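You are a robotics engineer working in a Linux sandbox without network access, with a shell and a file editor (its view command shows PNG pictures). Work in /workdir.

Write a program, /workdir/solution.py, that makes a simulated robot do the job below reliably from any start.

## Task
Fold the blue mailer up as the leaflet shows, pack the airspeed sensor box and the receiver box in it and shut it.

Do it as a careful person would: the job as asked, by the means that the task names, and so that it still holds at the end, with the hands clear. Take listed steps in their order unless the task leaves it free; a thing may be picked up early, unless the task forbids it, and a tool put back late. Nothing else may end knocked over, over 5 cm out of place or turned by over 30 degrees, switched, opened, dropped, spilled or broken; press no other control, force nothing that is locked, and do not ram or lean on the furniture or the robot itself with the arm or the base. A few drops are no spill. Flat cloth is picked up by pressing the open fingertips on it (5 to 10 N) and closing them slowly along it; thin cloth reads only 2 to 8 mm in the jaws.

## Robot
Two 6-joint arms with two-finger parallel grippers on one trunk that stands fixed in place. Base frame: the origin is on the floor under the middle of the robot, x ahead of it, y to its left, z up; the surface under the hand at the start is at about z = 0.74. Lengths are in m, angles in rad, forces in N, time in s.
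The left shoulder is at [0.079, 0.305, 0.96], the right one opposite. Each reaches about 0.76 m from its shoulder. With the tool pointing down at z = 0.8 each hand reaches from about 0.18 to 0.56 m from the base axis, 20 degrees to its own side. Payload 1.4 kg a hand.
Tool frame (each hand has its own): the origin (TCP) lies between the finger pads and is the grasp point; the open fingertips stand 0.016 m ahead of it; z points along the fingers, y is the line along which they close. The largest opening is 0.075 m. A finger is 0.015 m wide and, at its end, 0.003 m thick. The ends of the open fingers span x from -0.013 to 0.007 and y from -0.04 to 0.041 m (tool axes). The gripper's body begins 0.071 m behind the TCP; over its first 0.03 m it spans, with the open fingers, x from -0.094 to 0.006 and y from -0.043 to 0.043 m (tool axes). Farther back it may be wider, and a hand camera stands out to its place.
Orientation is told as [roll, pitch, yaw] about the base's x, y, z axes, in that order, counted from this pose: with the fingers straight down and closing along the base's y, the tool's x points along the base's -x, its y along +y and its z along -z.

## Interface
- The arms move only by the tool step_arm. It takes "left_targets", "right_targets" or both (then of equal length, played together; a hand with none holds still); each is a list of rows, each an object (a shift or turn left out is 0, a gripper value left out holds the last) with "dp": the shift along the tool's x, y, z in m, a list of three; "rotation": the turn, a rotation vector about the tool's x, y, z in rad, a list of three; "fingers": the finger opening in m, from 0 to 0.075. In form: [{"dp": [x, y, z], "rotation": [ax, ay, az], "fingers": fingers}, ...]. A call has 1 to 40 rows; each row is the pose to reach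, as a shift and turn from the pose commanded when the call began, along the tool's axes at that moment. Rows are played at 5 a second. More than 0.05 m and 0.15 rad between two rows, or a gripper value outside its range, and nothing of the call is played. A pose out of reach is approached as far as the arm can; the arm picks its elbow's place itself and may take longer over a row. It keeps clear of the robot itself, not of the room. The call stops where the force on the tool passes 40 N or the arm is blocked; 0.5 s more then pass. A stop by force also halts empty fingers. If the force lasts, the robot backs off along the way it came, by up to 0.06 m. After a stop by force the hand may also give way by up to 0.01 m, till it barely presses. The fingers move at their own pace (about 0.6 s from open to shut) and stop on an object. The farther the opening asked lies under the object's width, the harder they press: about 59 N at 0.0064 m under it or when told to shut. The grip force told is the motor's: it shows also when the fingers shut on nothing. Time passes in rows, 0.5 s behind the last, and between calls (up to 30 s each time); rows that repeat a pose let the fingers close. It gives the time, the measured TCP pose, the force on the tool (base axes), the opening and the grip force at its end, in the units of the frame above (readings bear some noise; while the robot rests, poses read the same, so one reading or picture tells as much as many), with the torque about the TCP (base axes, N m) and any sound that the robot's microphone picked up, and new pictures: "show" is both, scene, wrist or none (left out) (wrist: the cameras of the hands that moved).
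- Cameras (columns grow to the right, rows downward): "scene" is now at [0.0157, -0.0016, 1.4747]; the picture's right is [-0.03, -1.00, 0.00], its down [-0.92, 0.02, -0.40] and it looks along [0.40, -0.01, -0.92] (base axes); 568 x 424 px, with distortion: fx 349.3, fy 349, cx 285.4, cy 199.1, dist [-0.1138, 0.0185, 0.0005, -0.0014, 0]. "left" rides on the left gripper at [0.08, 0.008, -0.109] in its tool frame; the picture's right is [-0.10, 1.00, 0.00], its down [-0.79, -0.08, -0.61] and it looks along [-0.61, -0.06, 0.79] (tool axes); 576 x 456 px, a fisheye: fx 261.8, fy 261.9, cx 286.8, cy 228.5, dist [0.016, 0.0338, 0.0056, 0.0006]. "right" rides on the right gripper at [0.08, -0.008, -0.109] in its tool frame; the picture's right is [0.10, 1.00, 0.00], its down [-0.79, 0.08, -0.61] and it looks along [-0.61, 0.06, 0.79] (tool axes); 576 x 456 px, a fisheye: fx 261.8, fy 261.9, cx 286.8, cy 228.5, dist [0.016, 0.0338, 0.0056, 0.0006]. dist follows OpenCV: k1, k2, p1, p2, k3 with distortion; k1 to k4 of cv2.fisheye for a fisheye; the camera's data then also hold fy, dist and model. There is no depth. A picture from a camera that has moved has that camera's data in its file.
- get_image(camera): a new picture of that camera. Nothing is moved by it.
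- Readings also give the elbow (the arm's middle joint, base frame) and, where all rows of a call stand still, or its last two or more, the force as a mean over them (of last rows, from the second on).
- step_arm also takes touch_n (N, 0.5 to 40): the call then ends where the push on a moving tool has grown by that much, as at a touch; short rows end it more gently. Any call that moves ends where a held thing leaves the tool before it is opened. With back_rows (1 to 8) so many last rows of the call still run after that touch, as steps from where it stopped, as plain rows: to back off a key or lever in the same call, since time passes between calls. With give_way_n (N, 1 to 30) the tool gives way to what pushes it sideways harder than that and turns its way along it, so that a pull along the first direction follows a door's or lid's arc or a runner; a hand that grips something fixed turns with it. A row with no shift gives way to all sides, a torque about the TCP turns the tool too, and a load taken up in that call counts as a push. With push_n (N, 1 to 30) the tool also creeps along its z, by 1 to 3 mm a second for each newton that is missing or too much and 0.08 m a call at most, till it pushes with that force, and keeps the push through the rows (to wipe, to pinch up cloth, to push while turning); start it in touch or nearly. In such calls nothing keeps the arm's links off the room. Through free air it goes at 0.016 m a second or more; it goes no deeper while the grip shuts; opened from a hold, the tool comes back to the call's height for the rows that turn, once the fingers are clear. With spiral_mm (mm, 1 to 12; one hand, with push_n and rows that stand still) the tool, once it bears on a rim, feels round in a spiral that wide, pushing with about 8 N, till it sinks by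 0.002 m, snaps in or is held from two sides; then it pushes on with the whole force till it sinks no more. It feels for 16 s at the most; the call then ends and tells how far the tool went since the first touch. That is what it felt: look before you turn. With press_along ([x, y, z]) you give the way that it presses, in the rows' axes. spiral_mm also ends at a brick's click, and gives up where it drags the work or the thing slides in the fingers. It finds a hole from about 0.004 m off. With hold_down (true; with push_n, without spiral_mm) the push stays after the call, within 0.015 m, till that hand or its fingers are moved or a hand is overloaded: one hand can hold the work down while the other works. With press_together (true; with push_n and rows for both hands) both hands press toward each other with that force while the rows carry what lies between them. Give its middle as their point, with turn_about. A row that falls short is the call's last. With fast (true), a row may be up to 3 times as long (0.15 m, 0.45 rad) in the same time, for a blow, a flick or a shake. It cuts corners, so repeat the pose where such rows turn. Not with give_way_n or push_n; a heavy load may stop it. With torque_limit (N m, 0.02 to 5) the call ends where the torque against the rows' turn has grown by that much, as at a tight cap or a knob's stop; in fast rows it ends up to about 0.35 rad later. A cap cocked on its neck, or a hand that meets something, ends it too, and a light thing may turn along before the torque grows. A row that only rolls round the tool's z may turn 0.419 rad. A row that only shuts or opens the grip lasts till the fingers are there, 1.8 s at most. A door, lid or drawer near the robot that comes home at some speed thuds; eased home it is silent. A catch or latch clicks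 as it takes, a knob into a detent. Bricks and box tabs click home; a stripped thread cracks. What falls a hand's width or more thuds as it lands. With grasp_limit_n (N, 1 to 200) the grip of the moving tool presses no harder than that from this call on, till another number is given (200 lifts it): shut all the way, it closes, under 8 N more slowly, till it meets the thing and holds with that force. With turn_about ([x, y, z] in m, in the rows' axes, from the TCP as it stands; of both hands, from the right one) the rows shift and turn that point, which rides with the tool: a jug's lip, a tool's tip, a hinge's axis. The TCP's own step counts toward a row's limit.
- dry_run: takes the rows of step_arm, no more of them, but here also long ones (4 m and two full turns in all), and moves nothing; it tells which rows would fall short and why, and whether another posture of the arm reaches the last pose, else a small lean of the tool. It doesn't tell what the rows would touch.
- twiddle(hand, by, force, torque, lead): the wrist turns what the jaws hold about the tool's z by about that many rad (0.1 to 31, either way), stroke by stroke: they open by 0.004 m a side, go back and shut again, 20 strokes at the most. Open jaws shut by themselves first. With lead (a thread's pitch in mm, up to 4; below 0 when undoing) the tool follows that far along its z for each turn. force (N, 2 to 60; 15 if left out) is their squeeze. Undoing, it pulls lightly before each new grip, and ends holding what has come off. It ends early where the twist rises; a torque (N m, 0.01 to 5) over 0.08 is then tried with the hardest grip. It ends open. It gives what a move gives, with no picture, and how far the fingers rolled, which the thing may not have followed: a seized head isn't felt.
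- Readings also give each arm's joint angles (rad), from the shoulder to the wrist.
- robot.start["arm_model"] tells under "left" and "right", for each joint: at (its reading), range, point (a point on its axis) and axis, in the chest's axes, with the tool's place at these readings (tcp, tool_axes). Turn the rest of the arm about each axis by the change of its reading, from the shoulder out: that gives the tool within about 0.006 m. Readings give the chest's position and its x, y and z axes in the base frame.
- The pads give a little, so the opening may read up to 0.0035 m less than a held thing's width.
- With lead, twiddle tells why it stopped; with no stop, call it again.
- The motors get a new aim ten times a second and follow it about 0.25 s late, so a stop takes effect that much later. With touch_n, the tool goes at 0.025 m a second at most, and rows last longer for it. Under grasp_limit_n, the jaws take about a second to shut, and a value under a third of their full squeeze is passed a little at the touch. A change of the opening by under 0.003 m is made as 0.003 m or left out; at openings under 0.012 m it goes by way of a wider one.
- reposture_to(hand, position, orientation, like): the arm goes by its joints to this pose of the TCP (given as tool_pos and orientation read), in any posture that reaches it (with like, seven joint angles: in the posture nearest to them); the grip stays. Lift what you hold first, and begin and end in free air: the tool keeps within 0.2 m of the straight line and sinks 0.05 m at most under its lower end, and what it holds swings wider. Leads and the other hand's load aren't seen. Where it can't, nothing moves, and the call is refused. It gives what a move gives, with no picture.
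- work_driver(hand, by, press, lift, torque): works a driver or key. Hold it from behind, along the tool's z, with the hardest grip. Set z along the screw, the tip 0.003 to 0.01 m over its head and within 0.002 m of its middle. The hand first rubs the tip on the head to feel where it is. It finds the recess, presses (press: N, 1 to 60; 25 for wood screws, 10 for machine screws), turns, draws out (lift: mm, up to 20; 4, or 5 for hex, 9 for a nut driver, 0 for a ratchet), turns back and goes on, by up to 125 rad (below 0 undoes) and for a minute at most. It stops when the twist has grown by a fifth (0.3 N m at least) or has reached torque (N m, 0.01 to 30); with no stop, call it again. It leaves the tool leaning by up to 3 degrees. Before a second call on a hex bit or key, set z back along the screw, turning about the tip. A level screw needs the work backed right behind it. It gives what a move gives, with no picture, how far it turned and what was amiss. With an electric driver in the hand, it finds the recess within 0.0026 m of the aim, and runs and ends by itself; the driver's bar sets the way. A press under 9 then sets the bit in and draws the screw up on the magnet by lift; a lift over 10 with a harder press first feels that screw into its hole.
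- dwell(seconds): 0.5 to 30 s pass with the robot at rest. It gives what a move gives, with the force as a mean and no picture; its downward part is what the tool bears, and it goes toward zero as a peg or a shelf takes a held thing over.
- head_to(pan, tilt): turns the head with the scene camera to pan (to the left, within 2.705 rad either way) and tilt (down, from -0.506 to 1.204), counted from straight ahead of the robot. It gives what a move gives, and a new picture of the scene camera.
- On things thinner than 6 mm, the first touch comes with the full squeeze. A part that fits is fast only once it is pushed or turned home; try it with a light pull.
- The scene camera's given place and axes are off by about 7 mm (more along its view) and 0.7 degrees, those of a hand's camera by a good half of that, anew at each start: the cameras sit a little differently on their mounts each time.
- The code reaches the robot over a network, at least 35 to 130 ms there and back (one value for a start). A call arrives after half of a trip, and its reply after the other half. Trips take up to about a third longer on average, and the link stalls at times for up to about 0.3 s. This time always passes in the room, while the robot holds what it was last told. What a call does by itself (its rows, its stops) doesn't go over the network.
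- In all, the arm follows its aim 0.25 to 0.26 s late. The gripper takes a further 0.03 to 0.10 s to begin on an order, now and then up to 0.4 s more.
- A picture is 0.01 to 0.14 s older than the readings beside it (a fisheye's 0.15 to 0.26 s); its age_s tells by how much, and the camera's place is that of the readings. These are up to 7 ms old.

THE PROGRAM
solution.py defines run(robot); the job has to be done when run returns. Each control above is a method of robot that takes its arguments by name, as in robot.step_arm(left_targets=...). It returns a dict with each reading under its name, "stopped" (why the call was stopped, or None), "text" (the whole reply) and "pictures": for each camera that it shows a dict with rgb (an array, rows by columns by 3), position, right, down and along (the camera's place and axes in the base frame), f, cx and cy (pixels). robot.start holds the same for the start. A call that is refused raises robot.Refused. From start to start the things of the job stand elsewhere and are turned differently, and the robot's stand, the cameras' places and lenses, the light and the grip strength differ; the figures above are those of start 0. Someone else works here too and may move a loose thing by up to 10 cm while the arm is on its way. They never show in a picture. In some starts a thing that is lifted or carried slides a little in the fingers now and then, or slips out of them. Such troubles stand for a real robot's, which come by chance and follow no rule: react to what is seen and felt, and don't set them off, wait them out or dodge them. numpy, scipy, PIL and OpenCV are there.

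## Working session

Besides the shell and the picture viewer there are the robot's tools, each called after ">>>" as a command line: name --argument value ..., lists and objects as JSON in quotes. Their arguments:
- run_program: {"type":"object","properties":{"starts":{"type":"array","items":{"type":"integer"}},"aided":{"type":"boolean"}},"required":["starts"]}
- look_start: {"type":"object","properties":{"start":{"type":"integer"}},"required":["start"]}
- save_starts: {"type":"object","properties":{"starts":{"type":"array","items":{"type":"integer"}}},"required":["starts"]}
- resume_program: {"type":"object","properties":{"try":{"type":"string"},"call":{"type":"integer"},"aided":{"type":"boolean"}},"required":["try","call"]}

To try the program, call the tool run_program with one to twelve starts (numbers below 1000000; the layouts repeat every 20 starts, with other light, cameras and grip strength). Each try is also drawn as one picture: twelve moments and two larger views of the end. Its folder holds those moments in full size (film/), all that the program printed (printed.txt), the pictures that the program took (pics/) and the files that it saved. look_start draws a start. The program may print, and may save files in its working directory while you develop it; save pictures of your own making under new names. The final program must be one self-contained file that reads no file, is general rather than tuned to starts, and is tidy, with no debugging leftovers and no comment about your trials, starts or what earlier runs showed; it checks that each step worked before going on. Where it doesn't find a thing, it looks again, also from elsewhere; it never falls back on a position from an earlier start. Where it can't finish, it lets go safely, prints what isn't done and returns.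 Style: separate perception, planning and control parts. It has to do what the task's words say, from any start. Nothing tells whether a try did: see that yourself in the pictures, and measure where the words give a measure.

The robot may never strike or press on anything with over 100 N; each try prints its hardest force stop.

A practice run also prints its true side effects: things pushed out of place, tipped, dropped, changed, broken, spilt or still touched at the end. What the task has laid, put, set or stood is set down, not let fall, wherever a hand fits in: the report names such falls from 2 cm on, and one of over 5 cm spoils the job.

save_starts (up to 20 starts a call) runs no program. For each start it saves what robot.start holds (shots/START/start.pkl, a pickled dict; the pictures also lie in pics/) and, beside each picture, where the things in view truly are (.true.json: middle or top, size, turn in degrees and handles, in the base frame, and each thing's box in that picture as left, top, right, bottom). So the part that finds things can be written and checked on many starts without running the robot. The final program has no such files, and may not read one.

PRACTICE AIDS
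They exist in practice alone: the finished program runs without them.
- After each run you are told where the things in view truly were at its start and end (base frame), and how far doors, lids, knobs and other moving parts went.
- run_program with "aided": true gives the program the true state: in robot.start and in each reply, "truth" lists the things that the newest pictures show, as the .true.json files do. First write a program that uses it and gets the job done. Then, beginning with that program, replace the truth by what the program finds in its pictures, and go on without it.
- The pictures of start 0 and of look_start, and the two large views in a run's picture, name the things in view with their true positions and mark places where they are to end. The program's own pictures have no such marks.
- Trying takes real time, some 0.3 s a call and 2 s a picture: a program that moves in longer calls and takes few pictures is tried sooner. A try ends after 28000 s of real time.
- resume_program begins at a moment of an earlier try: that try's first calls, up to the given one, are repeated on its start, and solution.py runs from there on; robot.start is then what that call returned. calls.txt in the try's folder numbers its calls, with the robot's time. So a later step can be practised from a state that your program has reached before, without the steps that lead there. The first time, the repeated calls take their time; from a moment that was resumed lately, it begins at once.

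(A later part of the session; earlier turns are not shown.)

View /workdir/tmp/a.png

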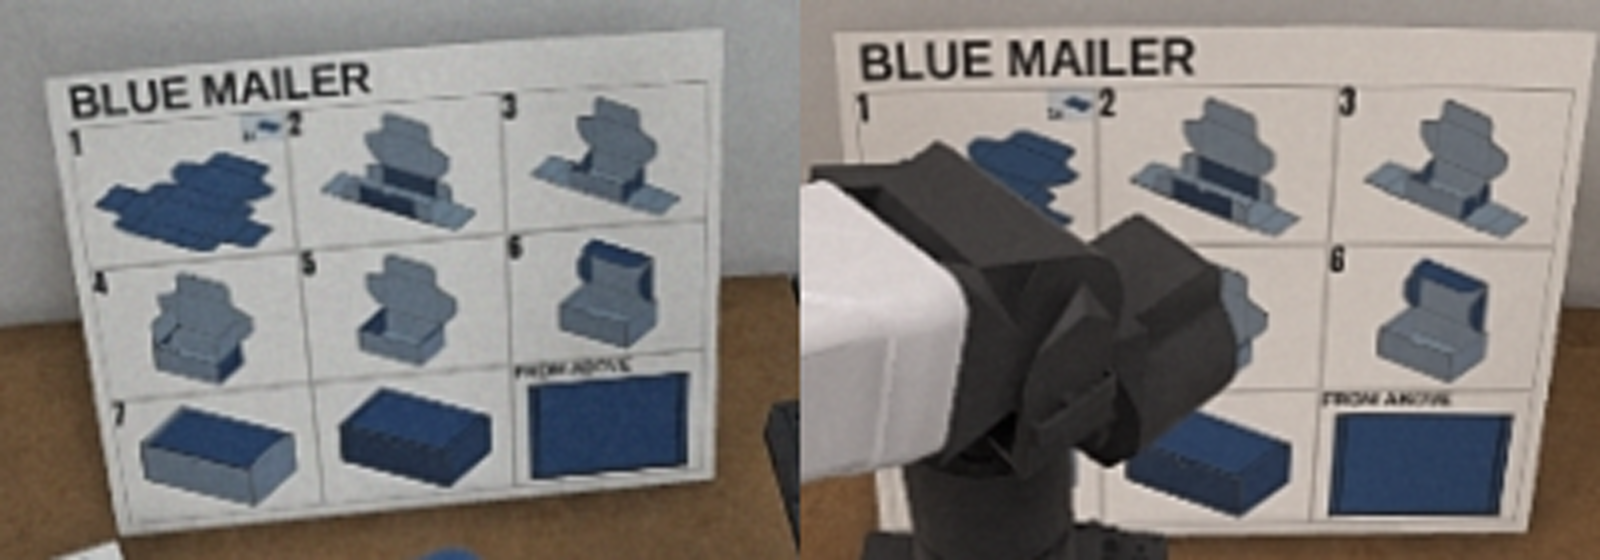

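View /workdir/tmp/b.png

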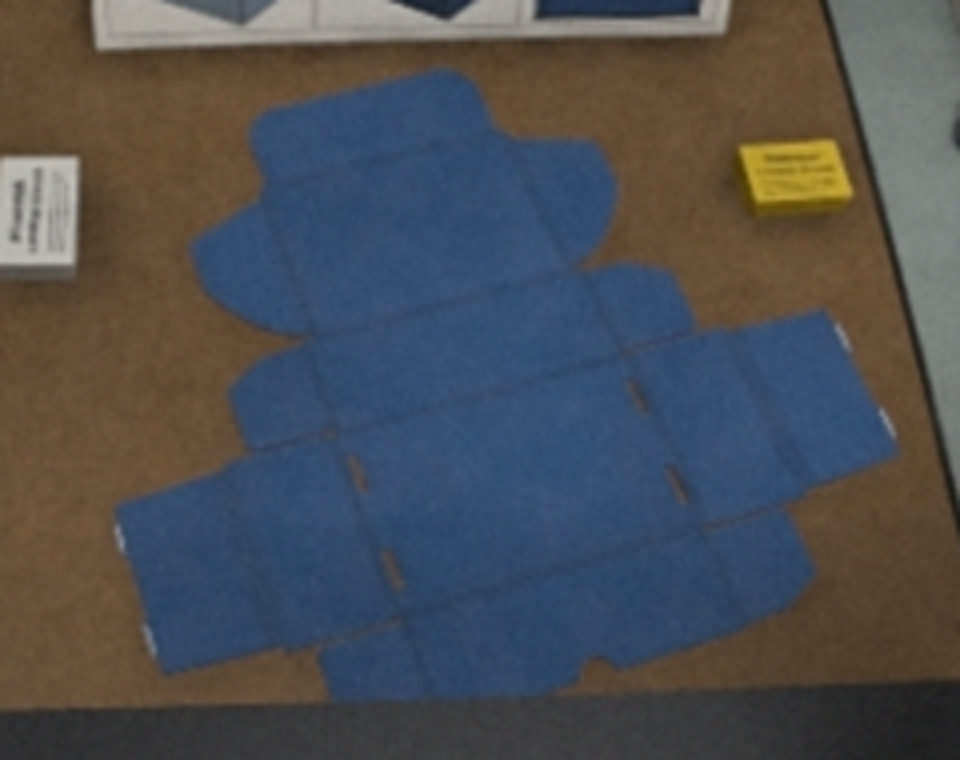

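```bash
cd /workdir; cat > solution.py <<'EOF'
import os, time, pickle
import numpy as np
from scipy.spatial.transform import Rotation as Rot
R0=np.diag([-1.,1,-1])
def rpy(o): return Rot.from_euler('xyz',o).as_matrix()@R0
def run(robot):
    print(os.getcwd(), [m for m in dir(robot) if not m.startswith('_')])
    s=robot.start
    print(s.get('truth'))
    cmd={h:[np.array(s[h+'_tool_pos']),rpy(s[h+'_orientation'])] for h in ('left','right')}
    log=[]
    def go(h,p,R,f=None,show='none',hold=2,**kw):
        p0,Ra=cmd[h]
        dp=Ra.T@(np.array(p)-p0); rv=Rot.from_matrix(Ra.T@R).as_rotvec()
        n=int(max(np.linalg.norm(dp)/0.03,np.linalg.norm(rv)/0.12))+1
        rows=[dict(dp=list(dp*min(k,n)/n),rotation=list(rv*min(k,n)/n)) for k in range(1,n+1+hold)]
        if f is not None:
            for r in rows: r['fingers']=f
        t=time.time()
        r=robot.step_arm(**{h+'_targets':rows},show=show,**kw)
        cmd[h]=[np.array(p),R]
        print('---',h,p,round(time.time()-t,2),'err',(np.array(r[h+'_tool_pos'])-p).round(4),Rot.from_matrix(rpy(r[h+'_orientation'])@R.T).as_rotvec().round(3))
        print(r['text'])
        log.append(r)
        return r
    go('right',[0.36,-0.15,0.93],rpy([0,0.5,0]),show='both')
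    go('right',[0.44,-0.15,0.85],rpy([0,0.5,0]),show='both')
    go('right',[0.30,-0.15,0.85],rpy([0,0.5,0]),show='both',f=0.0)
    go('right',[0.55,-0.12,0.92],rpy([0,-0.5,0]),show='both',f=0.075)
    go('right',[0.33,-0.12,0.88],rpy([0,0,0]),show='both',f=0.075)
    go('left',[0.33,0.12,0.90],rpy([-0.7,0,0]),show='both',f=0.075)
    go('left',[0.33,0.10,0.90],rpy([0,-0.7,-1.57]),show='both',f=0.075)
    pickle.dump(log,open('log.pkl','wb'))
EOF
```

```text
(no output)
```

>>> run_program --starts '[0]' --aided true

```text
start 0: the program ran to its end; ended at 19 s after 7 calls; force stops 0; side effects: none; picture: runs/003_start0/film.png
truly, at the start (base frame, m): blue mailer middle [0.315, -0.169, 0.741], turned -75.0 degrees; airspeed sensor box middle [0.493, 0.107, 0.749], turned -1.0 degrees; blue mailer inside top [0.319, -0.168, 0.743], turned -75.0 degrees; receiver box middle [0.515, -0.366, 0.749], turned -86.0 degrees; spruce stringer middle [0.367, 0.372, 0.758], turned 0.0 degrees; carbon tube middle [0.367, 0.412, 0.759], turned 0.0 degrees; leading edge strip middle [0.367, 0.325, 0.765], turned 0.0 degrees; strip holder middle [0.367, 0.33, 0.75], turned -90.0 degrees; trailing edge strip middle [0.367, 0.262, 0.76], turned 0.0 degrees; battery pack middle [0.357, -0.515, 0.75], turned -86.0 degrees; clamp bar middle [0.337, -0.665, 0.746], turned -90.0 degrees; blue mailer right front ear middle [0.262, -0.303, 0.741], turned to -0.0 degrees (shut 90.0, open 0.0); blue mailer right inner wall middle [0.367, -0.356, 0.741], turned to 0.0 degrees (shut 90.0, open 0.0); blue mailer right wall top middle [0.358, -0.323, 0.741], turned to 0.0 degrees (shut 90.0, open 0.0); autopilot middle [0.462, -0.515, 0.748], turned -180.0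 degrees; blue mailer right outer wall middle [0.348, -0.29, 0.741], turned to -0.0 degrees (shut 90.0, open 0.0)
truly, at the end (base frame, m): blue mailer middle [0.315, -0.169, 0.741], turned -75.0 degrees; airspeed sensor box middle [0.493, 0.107, 0.749], turned -1.0 degrees; blue mailer inside top [0.319, -0.168, 0.743], turned -75.0 degrees; receiver box middle [0.515, -0.366, 0.749], turned -86.0 degrees; blue mailer front wall middle [0.231, -0.192, 0.741], turned to 0.0 degrees (shut 90.0, open 0.0); blue mailer right front ear middle [0.262, -0.303, 0.741], turned to -0.0 degrees (shut 90.0, open 0.0); blue mailer right outer wall middle [0.348, -0.29, 0.741], turned to -0.0 degrees (shut 90.0, open 0.0); blue mailer right wall top middle [0.358, -0.323, 0.741], turned to 0.0 degrees (shut 90.0, open 0.0); blue mailer left inner wall middle [0.264, 0.018, 0.741], turned to 0.0 degrees (shut 90.0, open 0.0); blue mailer back wall middle [0.401, -0.146, 0.741], turned to -0.0 degrees (shut 90.0, open 0.0); blue mailer right back ear middle [0.429, -0.257, 0.741], turned to 0.0 degrees (shut 90.0, open 0.0); blue mailer left wall top middle [0.273, -0.015, 0.741], turned to 0.0 degrees (shut 90.0, open 0.0); blue mailer right inner wall middle [0.367, -0.356, 0.741], turned to 0.0 degrees (shut 90.0, open 0.0); blue mailer left back ear middle [0.369, -0.035, 0.741], turned to 0.0 degrees (shut 90.0, open 0.0); trailing edge strip middle [0.367, 0.262, 0.76], turned 0.0 degrees; blue mailer left outer wall middle [0.283, -0.048, 0.741], turned to -0.0 degrees (shut 90.0, open 0.0)
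truly, parts that move: blue mailer right front ear turns from 90 (shut) to 0 (open) degrees: -0 at the start, -0 to -0 on the way, -0 at the end; blue mailer right inner wall turns from 90 (shut) to 0 (open) degrees: 0 at the start, 0 to 0 on the way, 0 at the end; blue mailer right wall top turns from 90 (shut) to 0 (open) degrees: 0 at the start, 0 to 0 on the way, 0 at the end; blue mailer right outer wall turns from 90 (shut) to 0 (open) degrees: -0 at the start, -0 to -0 on the way, -0 at the end; blue mailer right back ear turns from 90 (shut) to 0 (open) degrees: 0 at the start, 0 to 0 on the way, 0 at the end; blue mailer front wall turns from 90 (shut) to 0 (open) degrees: 0 at the start, 0 to 0 on the way, 0 at the end; blue mailer back wall turns from 90 (shut) to 0 (open) degrees: -0 at the start, -0 to -0 on the way, -0 at the end; blue mailer right lid wing turns from 90 (shut) to 0 (open) degrees: 0 at the start, 0 to 0 on the way, 0 at the end
916, -0.2223, 0.8949]
right_orientation: [-0.009, -0.134, -0.002]
right_ft_force: [0.8, 0.0, 0.4]
right_mean force: [2.03, 0.1, 0.37]
right_wrist_torque: [-0.01, -0.01, 0.04]
right_gripper_width: 0.075
right_finger_force: 0.1
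right_joint angles: [0.302, -0.007, 0.0, 2.161, 0.864, 1.62, 0.302]
right_elbow: [0.0771, -0.2951, 1.224]
right joints allow a turn about the tool's z of: [1.745, -2.443]
chest position: [0.0002, 0.0, 0.9598]
chest axes: [[1.0, 0.0, 0.0], [0.0, 1.0, 0.0], [0.0, 0.0, 1.0]]
head pan, tilt: [-0.026, 1.164]
--- left [0.33, 0.12, 0.9] 2.06 err [0.0012 0.0016 0.0022] [ 0.002 -0.003 -0.004]
time: 15.3
left_tool_pos: [0.3312, 0.1216, 0.9022]
left_orientation: [-0.698, -0.003, -0.004]
left_ft_force: [0.4, 0.6, 1.6]
left_mean force: [0.14, 0.17, 0.67]
left_wrist_torque: [0.02, -0.01, -0.01]
left_gripper_width: 0.075
left_finger_force: 0.1
left_joint angles: [0.223, 0.246, 0.0, 2.033, 0.677, 0.894, 0.284]
left_elbow: [0.1418, 0.2811, 1.216]
right_tool_pos: [0.2916, -0.2224, 0.8948]
right_orientation: [-0.009, -0.133, -0.002]
right_ft_force: [1.0, 0.6, 0.3]
right_mean force: [1.04, 0.04, 0.23]
right_wrist_torque: [-0.02, 0.0, 0.02]
right_gripper_width: 0.075
right_finger_force: 0.0
right_joint angles: [0.302, -0.007, 0.0, 2.161, 0.864, 1.62, 0.302]
right_elbow: [0.0771, -0.2951, 1.224]
left joints allow a turn about the tool's z of: [2.443, -1.745]
chest position: [0.0002, 0.0, 0.9598]
chest axes: [[1.0, 0.0, 0.0], [0.0, 1.0, 0.0], [0.0, 0.0, 1.0]]
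head pan, tilt: [-0.026, 1.164]
--- left [0.33, 0.1, 0.9] 2.98 err [ 0.0004 -0.0002 -0.0003] [0.002 0.008 0.005]
time: 19.1
left_tool_pos: [0.3304, 0.0998, 0.8997]
left_orientation: [-0.01, -0.698, -1.559]
left_ft_force: [0.3, 0.2, 0.9]
left_mean force: [1.49, 0.04, 0.48]
left_wrist_torque: [0.01, 0.02, -0.01]
left_gripper_width: 0.075
left_finger_force: 0.1
left_joint angles: [0.438, 0.086, 0.0, 2.124, 0.593, 0.948, -1.014]
left_elbow: [0.098, 0.2821, 1.2231]
right_tool_pos: [0.2915, -0.2224, 0.8948]
right_orientation: [-0.009, -0.133, -0.002]
right_ft_force: [-0.5, 0.7, -0.5]
right_mean force: [0.69, 0.11, 0.0]
right_wrist_torque: [-0.02, -0.01, 0.01]
right_gripper_width: 0.075
right_finger_force: 0.0
right_joint angles: [0.302, -0.007, 0.0, 2.161, 0.864, 1.62, 0.302]
right_elbow: [0.0771, -0.2951, 1.224]
left joints allow a turn about the tool's z of: [1.047, -3.316]
chest position: [0.0002, 0.0, 0.9598]
chest axes: [[1.0, 0.0, 0.0], [0.0, 1.0, 0.0], [0.0, 0.0, 1.0]]
head pan, tilt: [-0.026, 1.164]
```

```bash
cd /workdir; ls -R runs/003_start0; head -c 600 runs/003_start0/printed.txt; echo; grep -E "^---|stopped|short|reach" runs/003_start0/printed.txt; cat runs/003_start0/calls.txt | cut -c1-300; sed -n '/--- right \[0.33/,/--- left/p' runs/003_start0/printed.txt | head -8
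```

```text
runs/003_start0:
calls.txt
film
film.png
log.pkl
pics
printed.txt
solution.py

runs/003_start0/film:
00_0s.png
01_3s.png
02_3s.png
03_5s.png
04_7s.png
05_10s.png
06_10s.png
07_12s.png
08_15s.png
09_19s.png
10_19s.png
11_19s.png

runs/003_start0/pics:
000_left.json
000_left.png
000_right.json
000_right.png
000_scene.json
000_scene.png
001_right.json
001_right.png
001_scene.json
001_scene.png
002_right.json
002_right.png
002_scene.json
002_scene.png
003_right.json
003_right.png
003_scene.json
003_scene.png
004_right.json
004_right.png
004_scene.json
004_scene.png
005_right.json
005_right.png
005_scene.json
005_scene.png
006_left.json
006_left.png
006_scene.json
006_scene.png
007_left.json
007_left.png
007_scene.json
007_scene.png
/workdir/runs/003_start0 ['Refused', 'start']
[{'name': 'blue mailer', 'centre': [0.315, -0.169, 0.741], 'size': [0.186, 0.113, 0.003], 'yaw': -75.0, 'tilt': 0, 'foot_top_z': [0.74, 0.743]}, {'name': 'airspeed sensor box', 'centre': [0.493, 0.107, 0.749], 'size': [0.076, 0.048, 0.019], 'yaw': -1.0, 'tilt': 0, 'foot_top_z': [0.74, 0.759]}, {'name': 'blue mailer inside', 'top': [0.319, -0.168, 0.743], 'size': [0.142, 0.086], 'yaw': -75.0}, {'name': 'receiver box', 'centre': [0.515, -0.366, 0.749], 'size': [0.064, 0.042, 0.018], 'yaw': -86.0, 'tilt': 0, 'foot_top_z': [0.74, 0.758]}, {'name': 'spr
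--- right [0.36, -0.15, 0.93] 2.25 err [-0.0283 -0.098   0.0089] [ 0.01  -0.231  0.005]
right hand out of reach, approached as far as the arm can: row 12 (row 12: joint 4 at its end (1 is at the shoulder); short by 0.029 m and 0.035 rad)
--- right [0.44, -0.15, 0.85] 1.56 err [-0.0014 -0.0961  0.0137] [ 0.02  -0.301  0.002]
--- right [0.3, -0.15, 0.85] 1.79 err [-0.0358 -0.1021  0.0105] [-0.005 -0.126  0.002]
--- right [0.55, -0.12, 0.92] 2.35 err [-0.0473 -0.1008  0.0451] [-0.    -0.133 -0.002]
--- right [0.33, -0.12, 0.88] 2.03 err [-0.0384 -0.1023  0.0149] [-0.009 -0.134 -0.003]
--- left [0.33, 0.12, 0.9] 2.06 err [0.0012 0.0016 0.0022] [ 0.002 -0.003 -0.004]
--- left [0.33, 0.1, 0.9] 2.98 err [ 0.0004 -0.0002 -0.0003] [0.002 0.008 0.005]
1 3.0 s step_arm
2 4.9 s step_arm
3 6.9 s step_arm
4 9.8 s step_arm
5 12.4 s step_arm
6 15.3 s step_arm
7 19.1 s step_arm
--- right [0.33, -0.12, 0.88] 2.03 err [-0.0384 -0.1023  0.0149] [-0.009 -0.134 -0.003]
time: 12.4
left_tool_pos: [0.3074, 0.379, 0.9517]
left_orientation: [0.009, 0.0, 0.004]
left_ft_force: [-0.2, -0.5, 0.2]
left_mean force: [-0.29, -0.15, -0.23]
left_wrist_torque: [0.01, 0.0, 0.0]
left_gripper_width: 0.075
```

View /workdir/runs/003_start0/film.png

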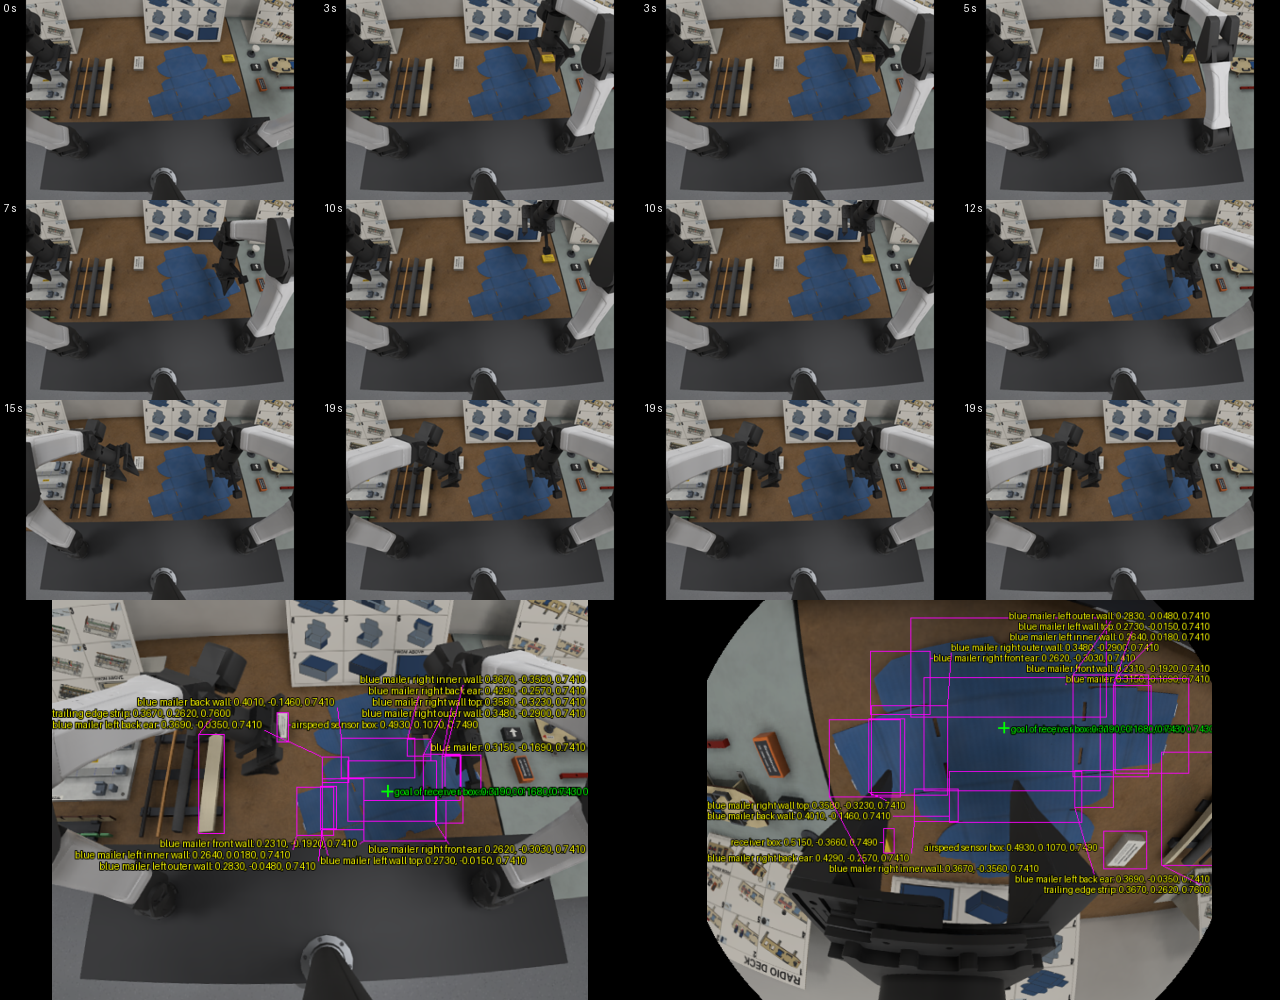

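```bash
cd /workdir; sed -n '/--- right \[0.36/,/--- right \[0.44/p' runs/003_start0/printed.txt; python3 -c "
import cv2,numpy as np,pickle
L=pickle.load(open('runs/003_start0/log.pkl','rb'))
print(L[0].keys()); print([t['name'] for t in L[2]['truth']])
d='runs/003_start0/pics/'
ims=[cv2.imread(d+n+'.png') for n in ['001_right','002_right','003_right','004_right','006_left','007_left']]
cv2.imwrite('tmp/a.png',np.vstack([np.hstack(ims[:3]),np.hstack(ims[3:])]))
ims=[cv2.imread(d+n+'.png')[40:260,100:480] for n in ['006_scene','007_scene']]
cv2.imwrite('tmp/b.png',cv2.resize(np.vstack(ims),None,fx=3,fy=3,interpolation=cv2.INTER_CUBIC))
"
```

```text
--- right [0.36, -0.15, 0.93] 2.25 err [-0.0283 -0.098   0.0089] [ 0.01  -0.231  0.005]
time: 3.0
left_tool_pos: [0.3074, 0.379, 0.9517]
left_orientation: [0.009, 0.0, 0.004]
left_ft_force: [0.6, 0.1, -0.2]
left_wrist_torque: [0.0, -0.02, 0.0]
left_gripper_width: 0.075
left_finger_force: 0.0
left_joint angles: [-0.26, 0.117, 0.0, 1.813, 1.21, 1.58, -0.257]
left_elbow: [0.1089, 0.313, 1.2219]
right_tool_pos: [0.3317, -0.248, 0.9389]
right_orientation: [0.01, 0.269, 0.009]
right_ft_force: [-0.9, -0.9, -1.3]
right_wrist_torque: [0.05, -0.26, -0.03]
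right_gripper_width: 0.075
right_finger_force: 0.1
right_joint angles: [0.14, 0.438, 0.0, 1.532, 1.436, 1.525, 0.127]
right_elbow: [0.191, -0.281, 1.1991]
right hand out of reach, approached as far as the arm can: row 12 (row 12: joint 4 at its end (1 is at the shoulder); short by 0.029 m and 0.035 rad)
right joints allow a turn about the tool's z of: [1.92, -2.094]
chest position: [0.0002, 0.0, 0.9598]
chest axes: [[1.0, 0.0, 0.0], [0.0, 1.0, 0.0], [0.0, 0.0, 1.0]]
head pan, tilt: [-0.026, 1.164]
--- right [0.44, -0.15, 0.85] 1.56 err [-0.0014 -0.0961  0.0137] [ 0.02  -0.301  0.002]
dict_keys(['stopped', 'text', 'time', 'left_tool_pos', 'left_orientation', 'left_ft_force', 'left_wrist_torque', 'left_gripper_width', 'left_finger_force', 'left_joint angles', 'left_elbow', 'right_tool_pos', 'right_orientation', 'right_ft_force', 'right_wrist_torque', 'right_gripper_width', 'right_finger_force', 'right_joint angles', 'right_elbow', 'right hand out of reach, approached as far as the arm can', "right joints allow a turn about the tool's z of", 'chest position', 'chest axes', 'head pan, tilt', 'truth', 'pictures'])
['blue mailer', 'airspeed sensor box', 'blue mailer inside', 'receiver box', 'blue mailer right front ear', 'blue mailer front wall', 'blue mailer right outer wall', 'blue mailer right wall top', 'blue mailer right inner wall', 'spruce stringer', 'carbon tube', 'leading edge strip', 'blue mailer right back ear', 'blue mailer back wall', 'strip holder', 'blue mailer left front ear']
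```

View /workdir/tmp/a.png

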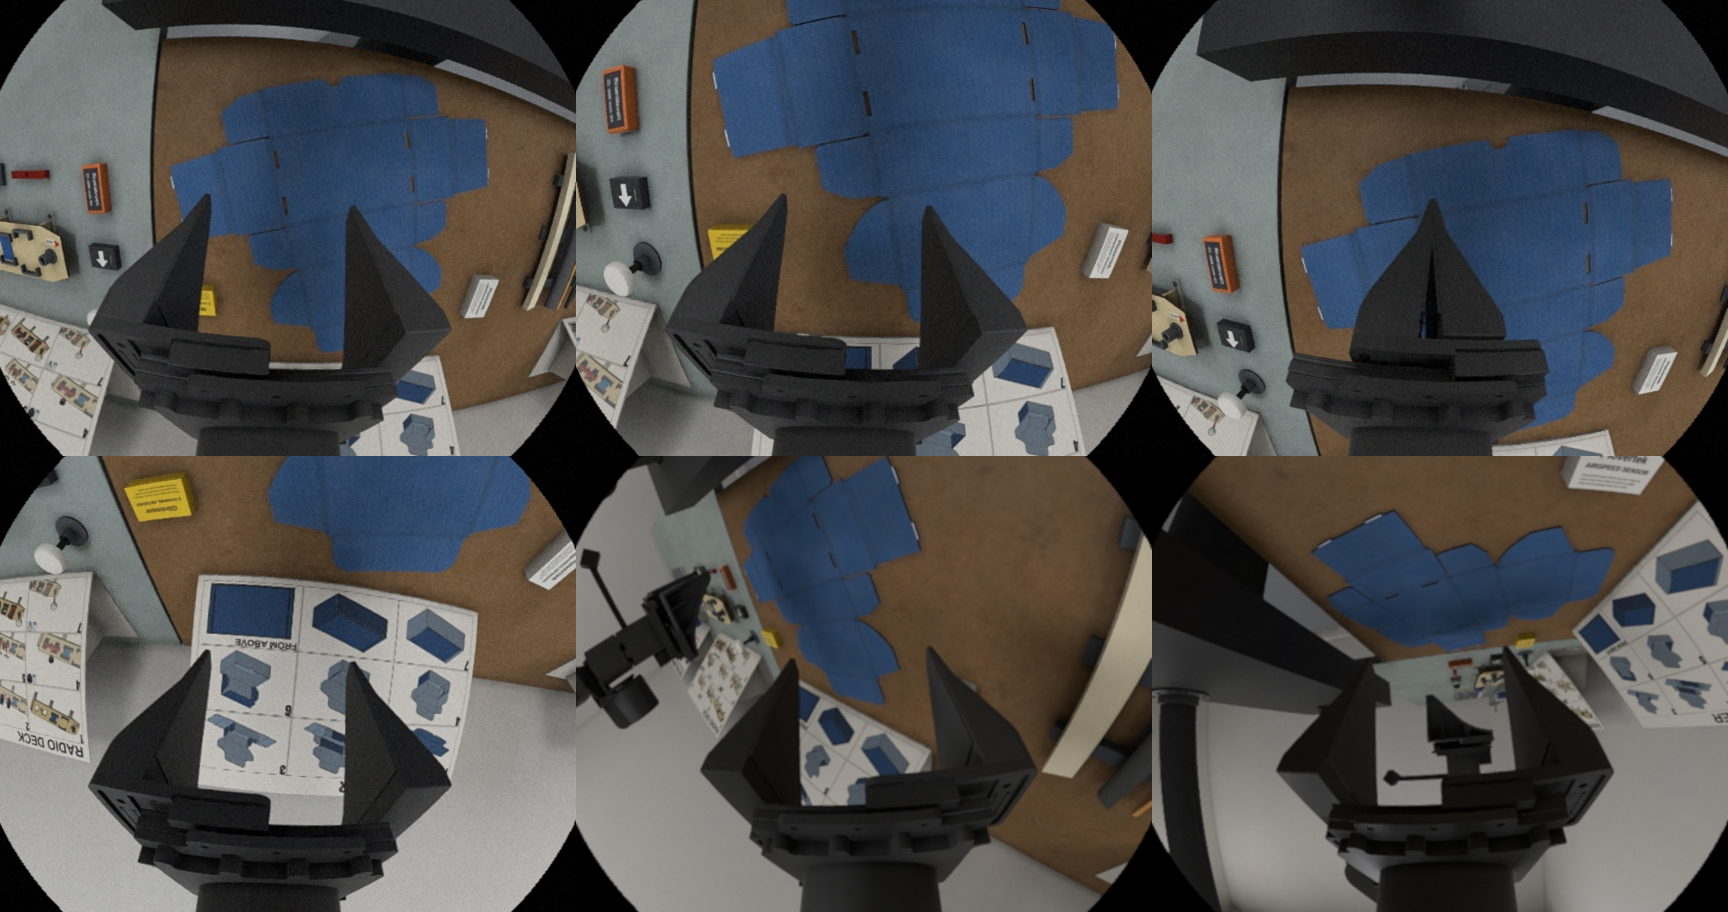

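View /workdir/tmp/b.png

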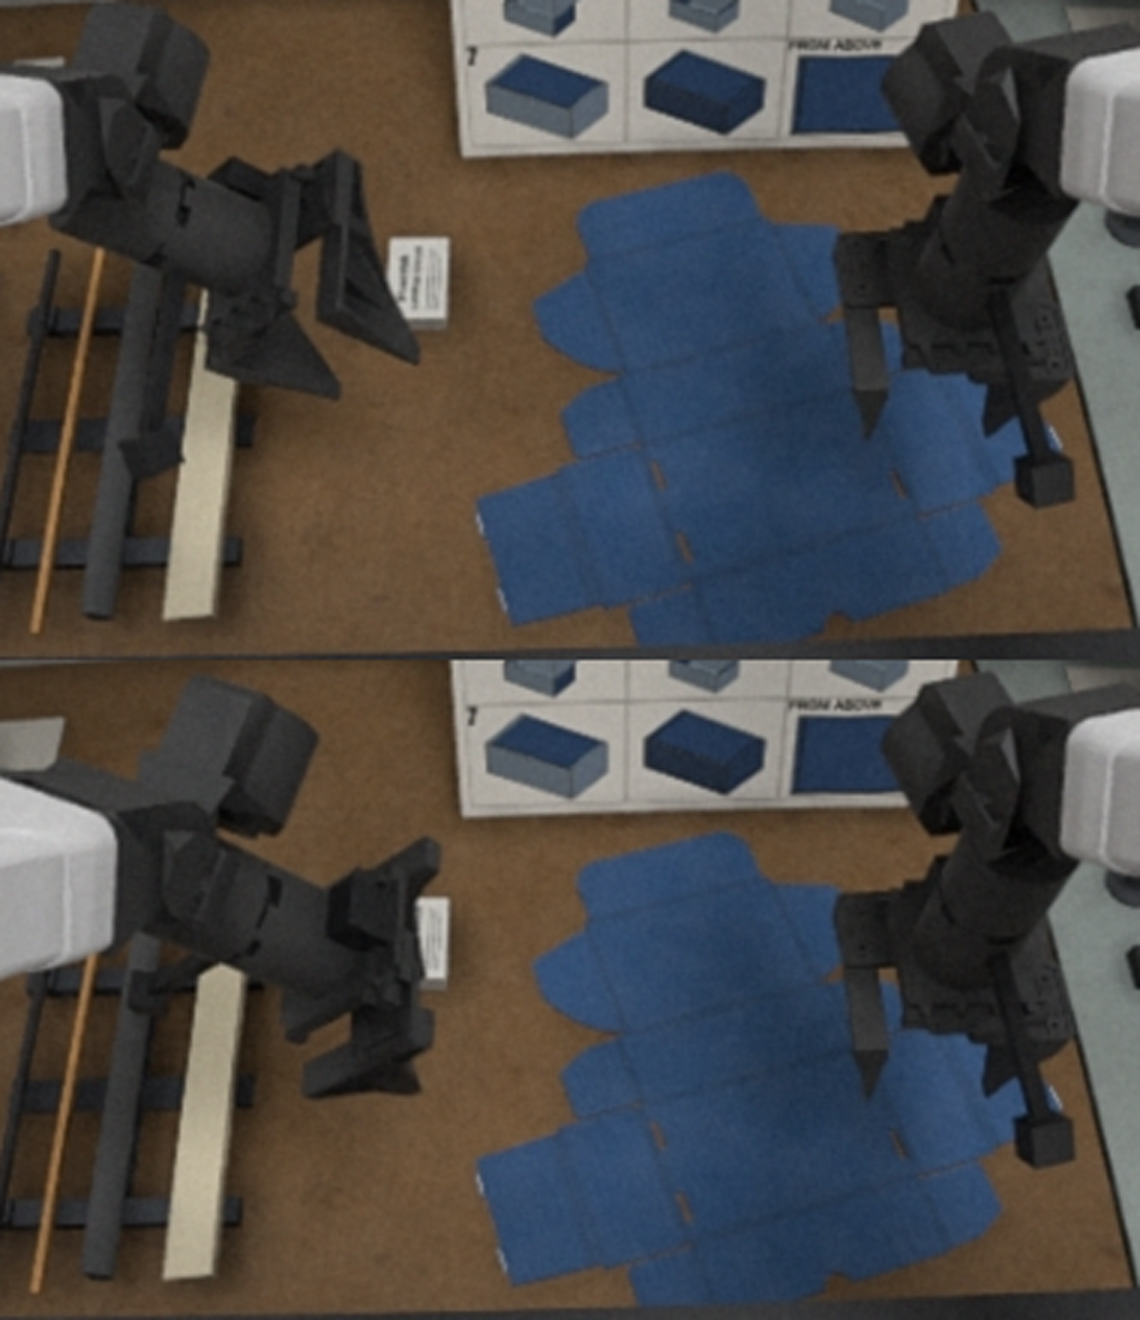

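```bash
cd /workdir; python3 -c "
import json,numpy as np
np.set_printoptions(precision=3,suppress=True)
for i in range(20):
    T={}
    for c in ['scene','left','right']:
        for t in json.load(open(f'shots/{i}/pics/000_{c}.true.json'))['things']: T[t['name']]=t
    if 'strip holder' not in T: print(i,[ (n,T[n]['centre'],T[n]['yaw']) for n in T if 'mailer' not in n and 'box' not in n][:3]); continue
    h=T['strip holder']; a=np.radians(h['yaw']+90); R=np.array([[np.cos(a),-np.sin(a)],[np.sin(a),np.cos(a)]]); o=np.array(h['centre'][:2])
    f=lambda p:R.T@(np.array(p[:2])-o)
    print(i,'tableyaw',h['yaw']+90,'robot',f([0,0]),'mail',f(T['blue mailer']['centre']),T['blue mailer']['yaw']-h['yaw'],'air',f(T['airspeed sensor box']['centre']),'rec',f(T['receiver box']['centre']),'bat',f(T['battery pack']['centre']) if 'battery pack' in T else '')
"
python3 - <<'EOF'
import os
for gl in ['osmesa','egl']:
    os.system(f"MUJOCO_GL={gl} python3 -c \"import mujoco;print(mujoco.__version__);m=mujoco.MjModel.from_xml_string('<mujoco/>');r=mujoco.Renderer(m);print('ok')\" 2>&1 | tail -2")
EOF
```

```text
0 tableyaw 0.0 robot [-0.367 -0.33 ] mail [-0.052 -0.499] 15.0 air [ 0.126 -0.223] rec [ 0.148 -0.696] bat [-0.01  -0.845]
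1 tableyaw 0.0 robot [-0.317 -0.38 ] mail [-0.079 -0.41 ] 0.0 air [ 0.151 -0.212] rec [ 0.172 -0.599] bat [-0.01  -0.845]
2 [('clamp bar', [0.287, -0.465, 0.746], -90.0), ('satellite antenna', [0.502, -0.315, 0.773], -90.0), ('autopilot', [0.412, -0.315, 0.748], -180.0)]
3 tableyaw 0.0 robot [-0.367 -0.48 ] mail [-0.061 -0.452] -12.0 air [ 0.144 -0.277] rec [ 0.133 -0.691] bat [-0.01  -0.845]
4 [('clamp bar', [0.287, -0.465, 0.746], -90.0), ('battery pack', [0.307, -0.315, 0.75], -86.0), ('autopilot', [0.412, -0.315, 0.748], -180.0)]
5 [('trailing edge strip', [0.317, 0.412, 0.76], 0.0), ('leading edge strip', [0.317, 0.475, 0.765], 0.0)]
6 tableyaw 0.0 robot [-0.417 -0.43 ] mail [-0.066 -0.499] 26.0 air [ 0.195 -0.266] rec [ 0.182 -0.661] bat [-0.01  -0.845]
7 tableyaw 0.0 robot [-0.467 -0.48 ] mail [-0.045 -0.432] 7.0 air [ 0.154 -0.207] rec [ 0.2   -0.595] bat 
8 tableyaw 0.0 robot [-0.317 -0.43 ] mail [-0.044 -0.417] -7.0 air [ 0.195 -0.215] rec [ 0.103 -0.645] bat [-0.01  -0.845]
9 tableyaw 0.0 robot [-0.367 -0.38 ] mail [-0.052 -0.416] 22.0 air [ 0.1   -0.162] rec [ 0.205 -0.616] bat [-0.01  -0.845]
10 [('battery pack', [0.307, -0.465, 0.75], -86.0), ('clamp bar', [0.287, -0.615, 0.746], -90.0), ('autopilot', [0.412, -0.465, 0.748], -180.0)]
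11 tableyaw 0.0 robot [-0.317 -0.33 ] mail [-0.036 -0.44 ] -16.0 air [ 0.149 -0.194] rec [ 0.199 -0.676] bat 
12 tableyaw 0.0 robot [-0.367 -0.38 ] mail [-0.053 -0.426] -38.0 air [ 0.169 -0.336] rec [ 0.112 -0.705] bat 
13 tableyaw 0.0 robot [-0.367 -0.38 ] mail [-0.064 -0.505] 23.0 air [ 0.195 -0.214] rec [ 0.151 -0.73 ] bat 
14 tableyaw 0.0 robot [-0.367 -0.48 ] mail [-0.087 -0.444] 31.0 air [ 0.186 -0.201] rec [ 0.199 -0.538] bat 
15 tableyaw 0.0 robot [-0.367 -0.48 ] mail [-0.044 -0.489] -19.0 air [ 0.174 -0.277] rec [ 0.106 -0.737] bat [-0.01  -0.845]
16 [('clamp bar', [0.387, -0.465, 0.746], -90.0), ('peg strip', [0.387, -0.615, 0.749], -90.0), ('battery pack', [0.407, -0.315, 0.75], -86.0)]
17 tableyaw 0.0 robot [-0.367 -0.33 ] mail [-0.095 -0.475] -2.0 air [ 0.112 -0.179] rec [ 0.156 -0.653] bat [-0.01  -0.845]
18 tableyaw 0.0 robot [-0.467 -0.38 ] mail [-0.065 -0.467] 27.0 air [ 0.149 -0.176] rec [ 0.128 -0.595] bat 
19 tableyaw 0.0 robot [-0.367 -0.48 ] mail [-0.08  -0.431] -9.0 air [ 0.146 -0.197] rec [ 0.09 -0.67] bat [-0.01  -0.845]
                                        ^^^^^^^^^^^^^^^^
AttributeError: 'NoneType' object has no attribute 'glGetError'
                         ^^^^^^^^^^^^^^^^^^^^^^^^^^^^^^
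AttributeError: 'NoneType' object has no attribute 'eglQueryString'
```

```bash
mkdir -p /workdir/dev; cd /workdir; cat > dev/cam.py <<'EOF'
import numpy as np, cv2
from scipy.spatial.transform import Rotation as Rot
def T_of(R,p):
    T=np.eye(4); T[:3,:3]=R; T[:3,3]=p; return T
def camT(pic):
    R=np.array([pic['right'],pic['down'],pic['along']],float).T
    u,_,v=np.linalg.svd(R); return T_of(u@v,pic['position'])
def proj(pic,P):
    P=np.asarray(P,float); d=pic['dist']
    x,y,z=P[...,0],P[...,1],P[...,2]
    if pic['model']=='fisheye':
        r=np.hypot(x,y)+1e-12; th=np.arctan2(r,z); t2=th*th
        s=th*(1+t2*(d[0]+t2*(d[1]+t2*(d[2]+t2*d[3]))))/r
        a,b=x*s,y*s
    else:
        a,b=x/z,y/z; r2=a*a+b*b; k=1+r2*(d[0]+r2*(d[1]+r2*d[4]))
        a,b=a*k+2*d[2]*a*b+d[3]*(r2+2*a*a),b*k+d[2]*(r2+2*b*b)+2*d[3]*a*b
    return np.stack([pic['f']*a+pic['cx'],pic['fy']*b+pic['cy']],-1)
def app(T,P): return np.asarray(P)@T[:3,:3].T+T[:3,3]
def rectify(pic,Tcm,ext=(-0.15,0.32,-0.25,0.25),res=0.0005,z=0.0026):
    xs=np.arange(ext[1],ext[0],-res); ys=np.arange(ext[3],ext[2],-res)
    X,Y=np.meshgrid(xs,ys,indexing='ij')
    uv=proj(pic,app(Tcm,np.stack([X,Y,X*0+z],-1))).astype(np.float32)
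    return cv2.remap(pic['rgb'],uv[...,0],uv[...,1],cv2.INTER_CUBIC)
EOF
python3 -c "
import sys; sys.path.insert(0,'dev')
from cam import *
import pickle
L=pickle.load(open('runs/003_start0/log.pkl','rb'))
M=T_of(Rot.from_euler('z',15,degrees=True).as_matrix(),[0.315,-0.169,0.74])
ims=[]
for i,c in [(0,'right'),(1,'right'),(2,'right'),(3,'right'),(4,'right'),(5,'scene')]:
    p=L[i]['pictures'][c]
    im=rectify(p,np.linalg.inv(camT(p))@M,res=0.001)
    for x in [-0.0565,0.0565,0.1195]: cv2.line(im,(0,int((0.32-x)*1000)),(500,int((0.32-x)*1000)),(255,255,0),1)
    for y in [-0.093,0.093]: cv2.line(im,(int((0.25-y)*1000),0),(int((0.25-y)*1000),470),(255,255,0),1)
    ims.append(im[...,::-1])
cv2.imwrite('tmp/a.png',np.vstack([np.hstack(ims[:3]),np.hstack(ims[3:])]))
"
```

```text
(no output)
```

View /workdir/tmp/a.png

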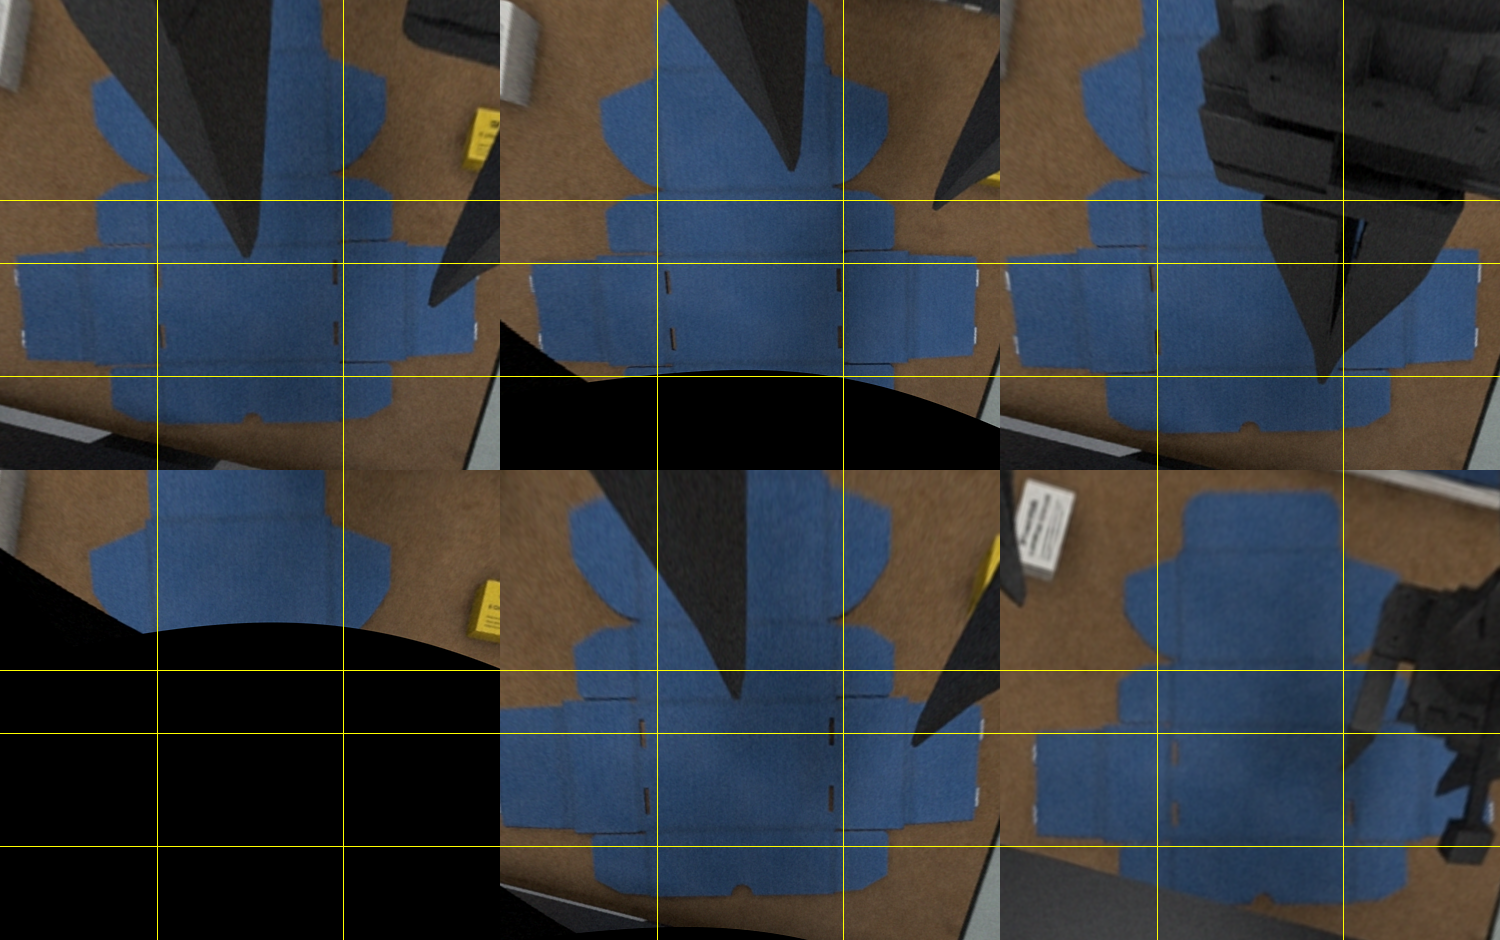

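```bash
cd /workdir; cat > dev/lib.py <<'EOF'
import numpy as np, cv2, pickle, time
from scipy.spatial.transform import Rotation as Rot
from cam import *
np.set_printoptions(precision=4,suppress=True,linewidth=200)
R0=np.diag([-1.,1,-1])
HANDS=('left','right')
def rpy(o): return Rot.from_euler('xyz',o).as_matrix()@R0
def expm(v): return cv2.Rodrigues(np.asarray(v,float))[0]
def logm(R): return Rot.from_matrix(R).as_rotvec()
def Rx(a): return expm([np.radians(a),0,0])
def Ry(a): return expm([0,np.radians(a),0])
def Rz(a): return expm([0,0,np.radians(a)])
inv=np.linalg.inv
J6=[0,1,3,4,5,6]
class Kin:
    def __init__(s,start,h):
        m=start['arm_model'][h]
        C=T_of(np.array(start['chest axes']).T,start['chest position'])
        s.at=np.array(m['at'])[J6]; s.pt=app(C,np.array(m['point'])[J6]); ax=np.array(m['axis'])[J6]@C[:3,:3].T
        s.ax=ax/np.linalg.norm(ax,axis=1)[:,None]
        s.lo,s.hi=np.array(m['range'])[J6].T
        u,_,v=np.linalg.svd(np.array(m['tool_axes']).T)
        s.T0=C@T_of(u@v,m['tcp'])
    def chain(s,q):
        R=np.eye(3); t=np.zeros(3); P=[]; A=[]
        for i in range(6):
            P.append(R@s.pt[i]+t); A.append(R@s.ax[i])
            Ri=expm(s.ax[i]*(q[i]-s.at[i]))
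            t=t+R@(s.pt[i]-Ri@s.pt[i]); R=R@Ri
        return T_of(R,t)@s.T0,np.array(P),np.array(A)
    def fk(s,q): return s.chain(q)[0]
    def jac(s,q):
        T,P,A=s.chain(q); return T,np.vstack([np.cross(A,T[:3,3]-P).T,A.T])
    def ik(s,T,q,n=40):
        q=np.array(q,float)
        for _ in range(n):
            F,J=s.jac(q); e=np.r_[T[:3,3]-F[:3,3],logm(T[:3,:3]@F[:3,:3].T)]
            if np.abs(e).max()<1e-5: break
            d=np.linalg.solve(J.T@J+1e-5*np.eye(6),J.T@e); q+=d*min(1,0.4/np.abs(d).max())
        return q,np.abs(e).max()
    def margin(s,q): return np.minimum(q-s.lo,s.hi-q).min()
def read(r,h): return T_of(rpy(r[h+'_orientation']),r[h+'_tool_pos'])
def joints(r,h): return np.array(r[h+'_joint angles'])[J6]
def lerp(A,B,t): return T_of(A[:3,:3]@expm(logm(A[:3,:3].T@B[:3,:3])*t),A[:3,3]+(B[:3,3]-A[:3,3])*t)
def line(A,B,ds=0.03,da=0.12):
    n=int(max(np.linalg.norm(B[:3,3]-A[:3,3])/ds,np.linalg.norm(logm(A[:3,:3].T@B[:3,:3]))/da))+1
    return [lerp(A,B,k/n) for k in range(1,n+1)]
class Rig:
    def __init__(s,robot):
        s.robot=robot; s.r=robot.start; s.log=[]
        s.kin={h:Kin(s.r,h) for h in HANDS}
        s.cmd={h:read(s.r,h) for h in HANDS}
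    def play(s,paths,fingers={},hold=1,show='none',tag='',**kw):
        n=max(len(p) for p in paths.values())+hold
        paths={h:list(p)+[p[-1]]*(n-len(p)) for h,p in paths.items()}
        for a in range(0,n,40):
            args={}
            for h,p in paths.items():
                C=inv(s.cmd[h]); rows=[]
                for i,T in enumerate(p[a:a+40]):
                    D=C@T; row=dict(dp=D[:3,3].tolist(),rotation=logm(D[:3,:3]).tolist())
                    if h in fingers:
                        f=fingers[h]; row['fingers']=float(f if np.isscalar(f) else f[min(a+i,len(f)-1)])
                    rows.append(row)
                args[h+'_targets']=rows; s.cmd[h]=p[a:a+40][-1]
            s.r=r=s.robot.step_arm(**args,show=show if a+40>=n else 'none',**kw)
            s.log.append(dict(r,cmd=dict(s.cmd),tag=tag))
            odd=[l for l in r['text'].split('\n') if 'reach' in l or 'sound' in l or 'stop' in l.lower() or 'heard' in l]
            if odd or r['stopped']:
                print('!!',len(s.log),tag,r['stopped'],odd)
                if r['stopped'] or any('reach' in l for l in odd):
                    for h in paths: s.cmd[h]=read(r,h)
                    break
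        return r
    def go(s,h,T,f=None,ds=0.03,da=0.12,**kw):
        return s.play({h:line(s.cmd[h],T,ds,da)},{} if f is None else {h:f},**kw)
    def gojoint(s,h,T,f=None,**kw):
        k=s.kin[h]; q0,_=k.ik(s.cmd[h],joints(s.r,h)); q1,e=k.ik(T,q0)
        if e>1e-3 or k.margin(q1)<0.03: print('unreach',h,q1); return None
        n=int(np.abs(q1-q0).max()/0.1)+1
        while True:
            P=[k.fk(q0+(q1-q0)*i/n) for i in range(n+1)]
            if all(np.linalg.norm(b[:3,3]-a[:3,3])<0.045 and np.linalg.norm(logm(a[:3,:3].T@b[:3,:3]))<0.14 for a,b in zip(P,P[1:])): break
            n+=1
        return s.play({h:P[1:]},{} if f is None else {h:f},**kw)
    def pic(s,c):
        r=s.robot.get_image(camera=c); s.log.append(dict(r,cmd=dict(s.cmd),tag='pic')); return r
    def save(s): pickle.dump((s.robot.start,s.log),open('log.pkl','wb'))
def truth(r,name):
    for t in r.get('truth',[]):
        if t['name']==name: return t
def mailer_T(r):
    t=truth(r,'blue mailer'); return T_of(Rz(t['yaw']+90),[*t['centre'][:2],0.74])
def angles(r):
    return ' '.join(''.join(w[0] for w in t['name'].split()[2:]).upper()+'=%.0f'%t['now'] for t in r.get('truth',[]) if 'now' in t and 'mailer' in t['name'])
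EOF
cat > solution.py <<'EOF'
import sys; sys.path.insert(0,'/workdir/dev')
from lib import *
def run(robot):
    g=Rig(robot); M=mailer_T(robot.start); rng=np.random.default_rng(1)
    for h,sg in (('right',-1),('left',1)):
        home=g.cmd[h].copy(); n=0
        while n<22:
            R=Rz(-sg*rng.uniform(-30,110))@Ry(rng.uniform(-35,25))@Rx(rng.uniform(-25,25))@R0
            tgt=app(M,[rng.uniform(-0.05,0.25),rng.uniform(-0.13,0.13),0])
            cam=tgt-R@np.array([-0.45,0,0.89])*rng.uniform(0.15,0.28)
            p=cam-R@[0.08,0,-0.109]
            if p[2]<0.79 or p[0]>0.45 or p[0]<0.2 or p[1]*sg>0.2 or cam[0]<0.17: continue
            T=T_of(R,p); q,e=g.kin[h].ik(T,joints(g.r,h))
            if e>1e-3 or g.kin[h].margin(q)<0.1: continue
            r=g.gojoint(h,T,f=0.075 if n%4 else 0.0,show='wrist',hold=2); n+=1
            print(h,(read(r,h)-g.cmd[h])[:3,3],logm(read(r,h)[:3,:3]@g.cmd[h][:3,:3].T),(g.kin[h].fk(joints(r,h))-read(r,h))[:3,3]) if n<5 else 0
        g.gojoint(h,home)
    g.save()
EOF
```

```text
(no output)
```

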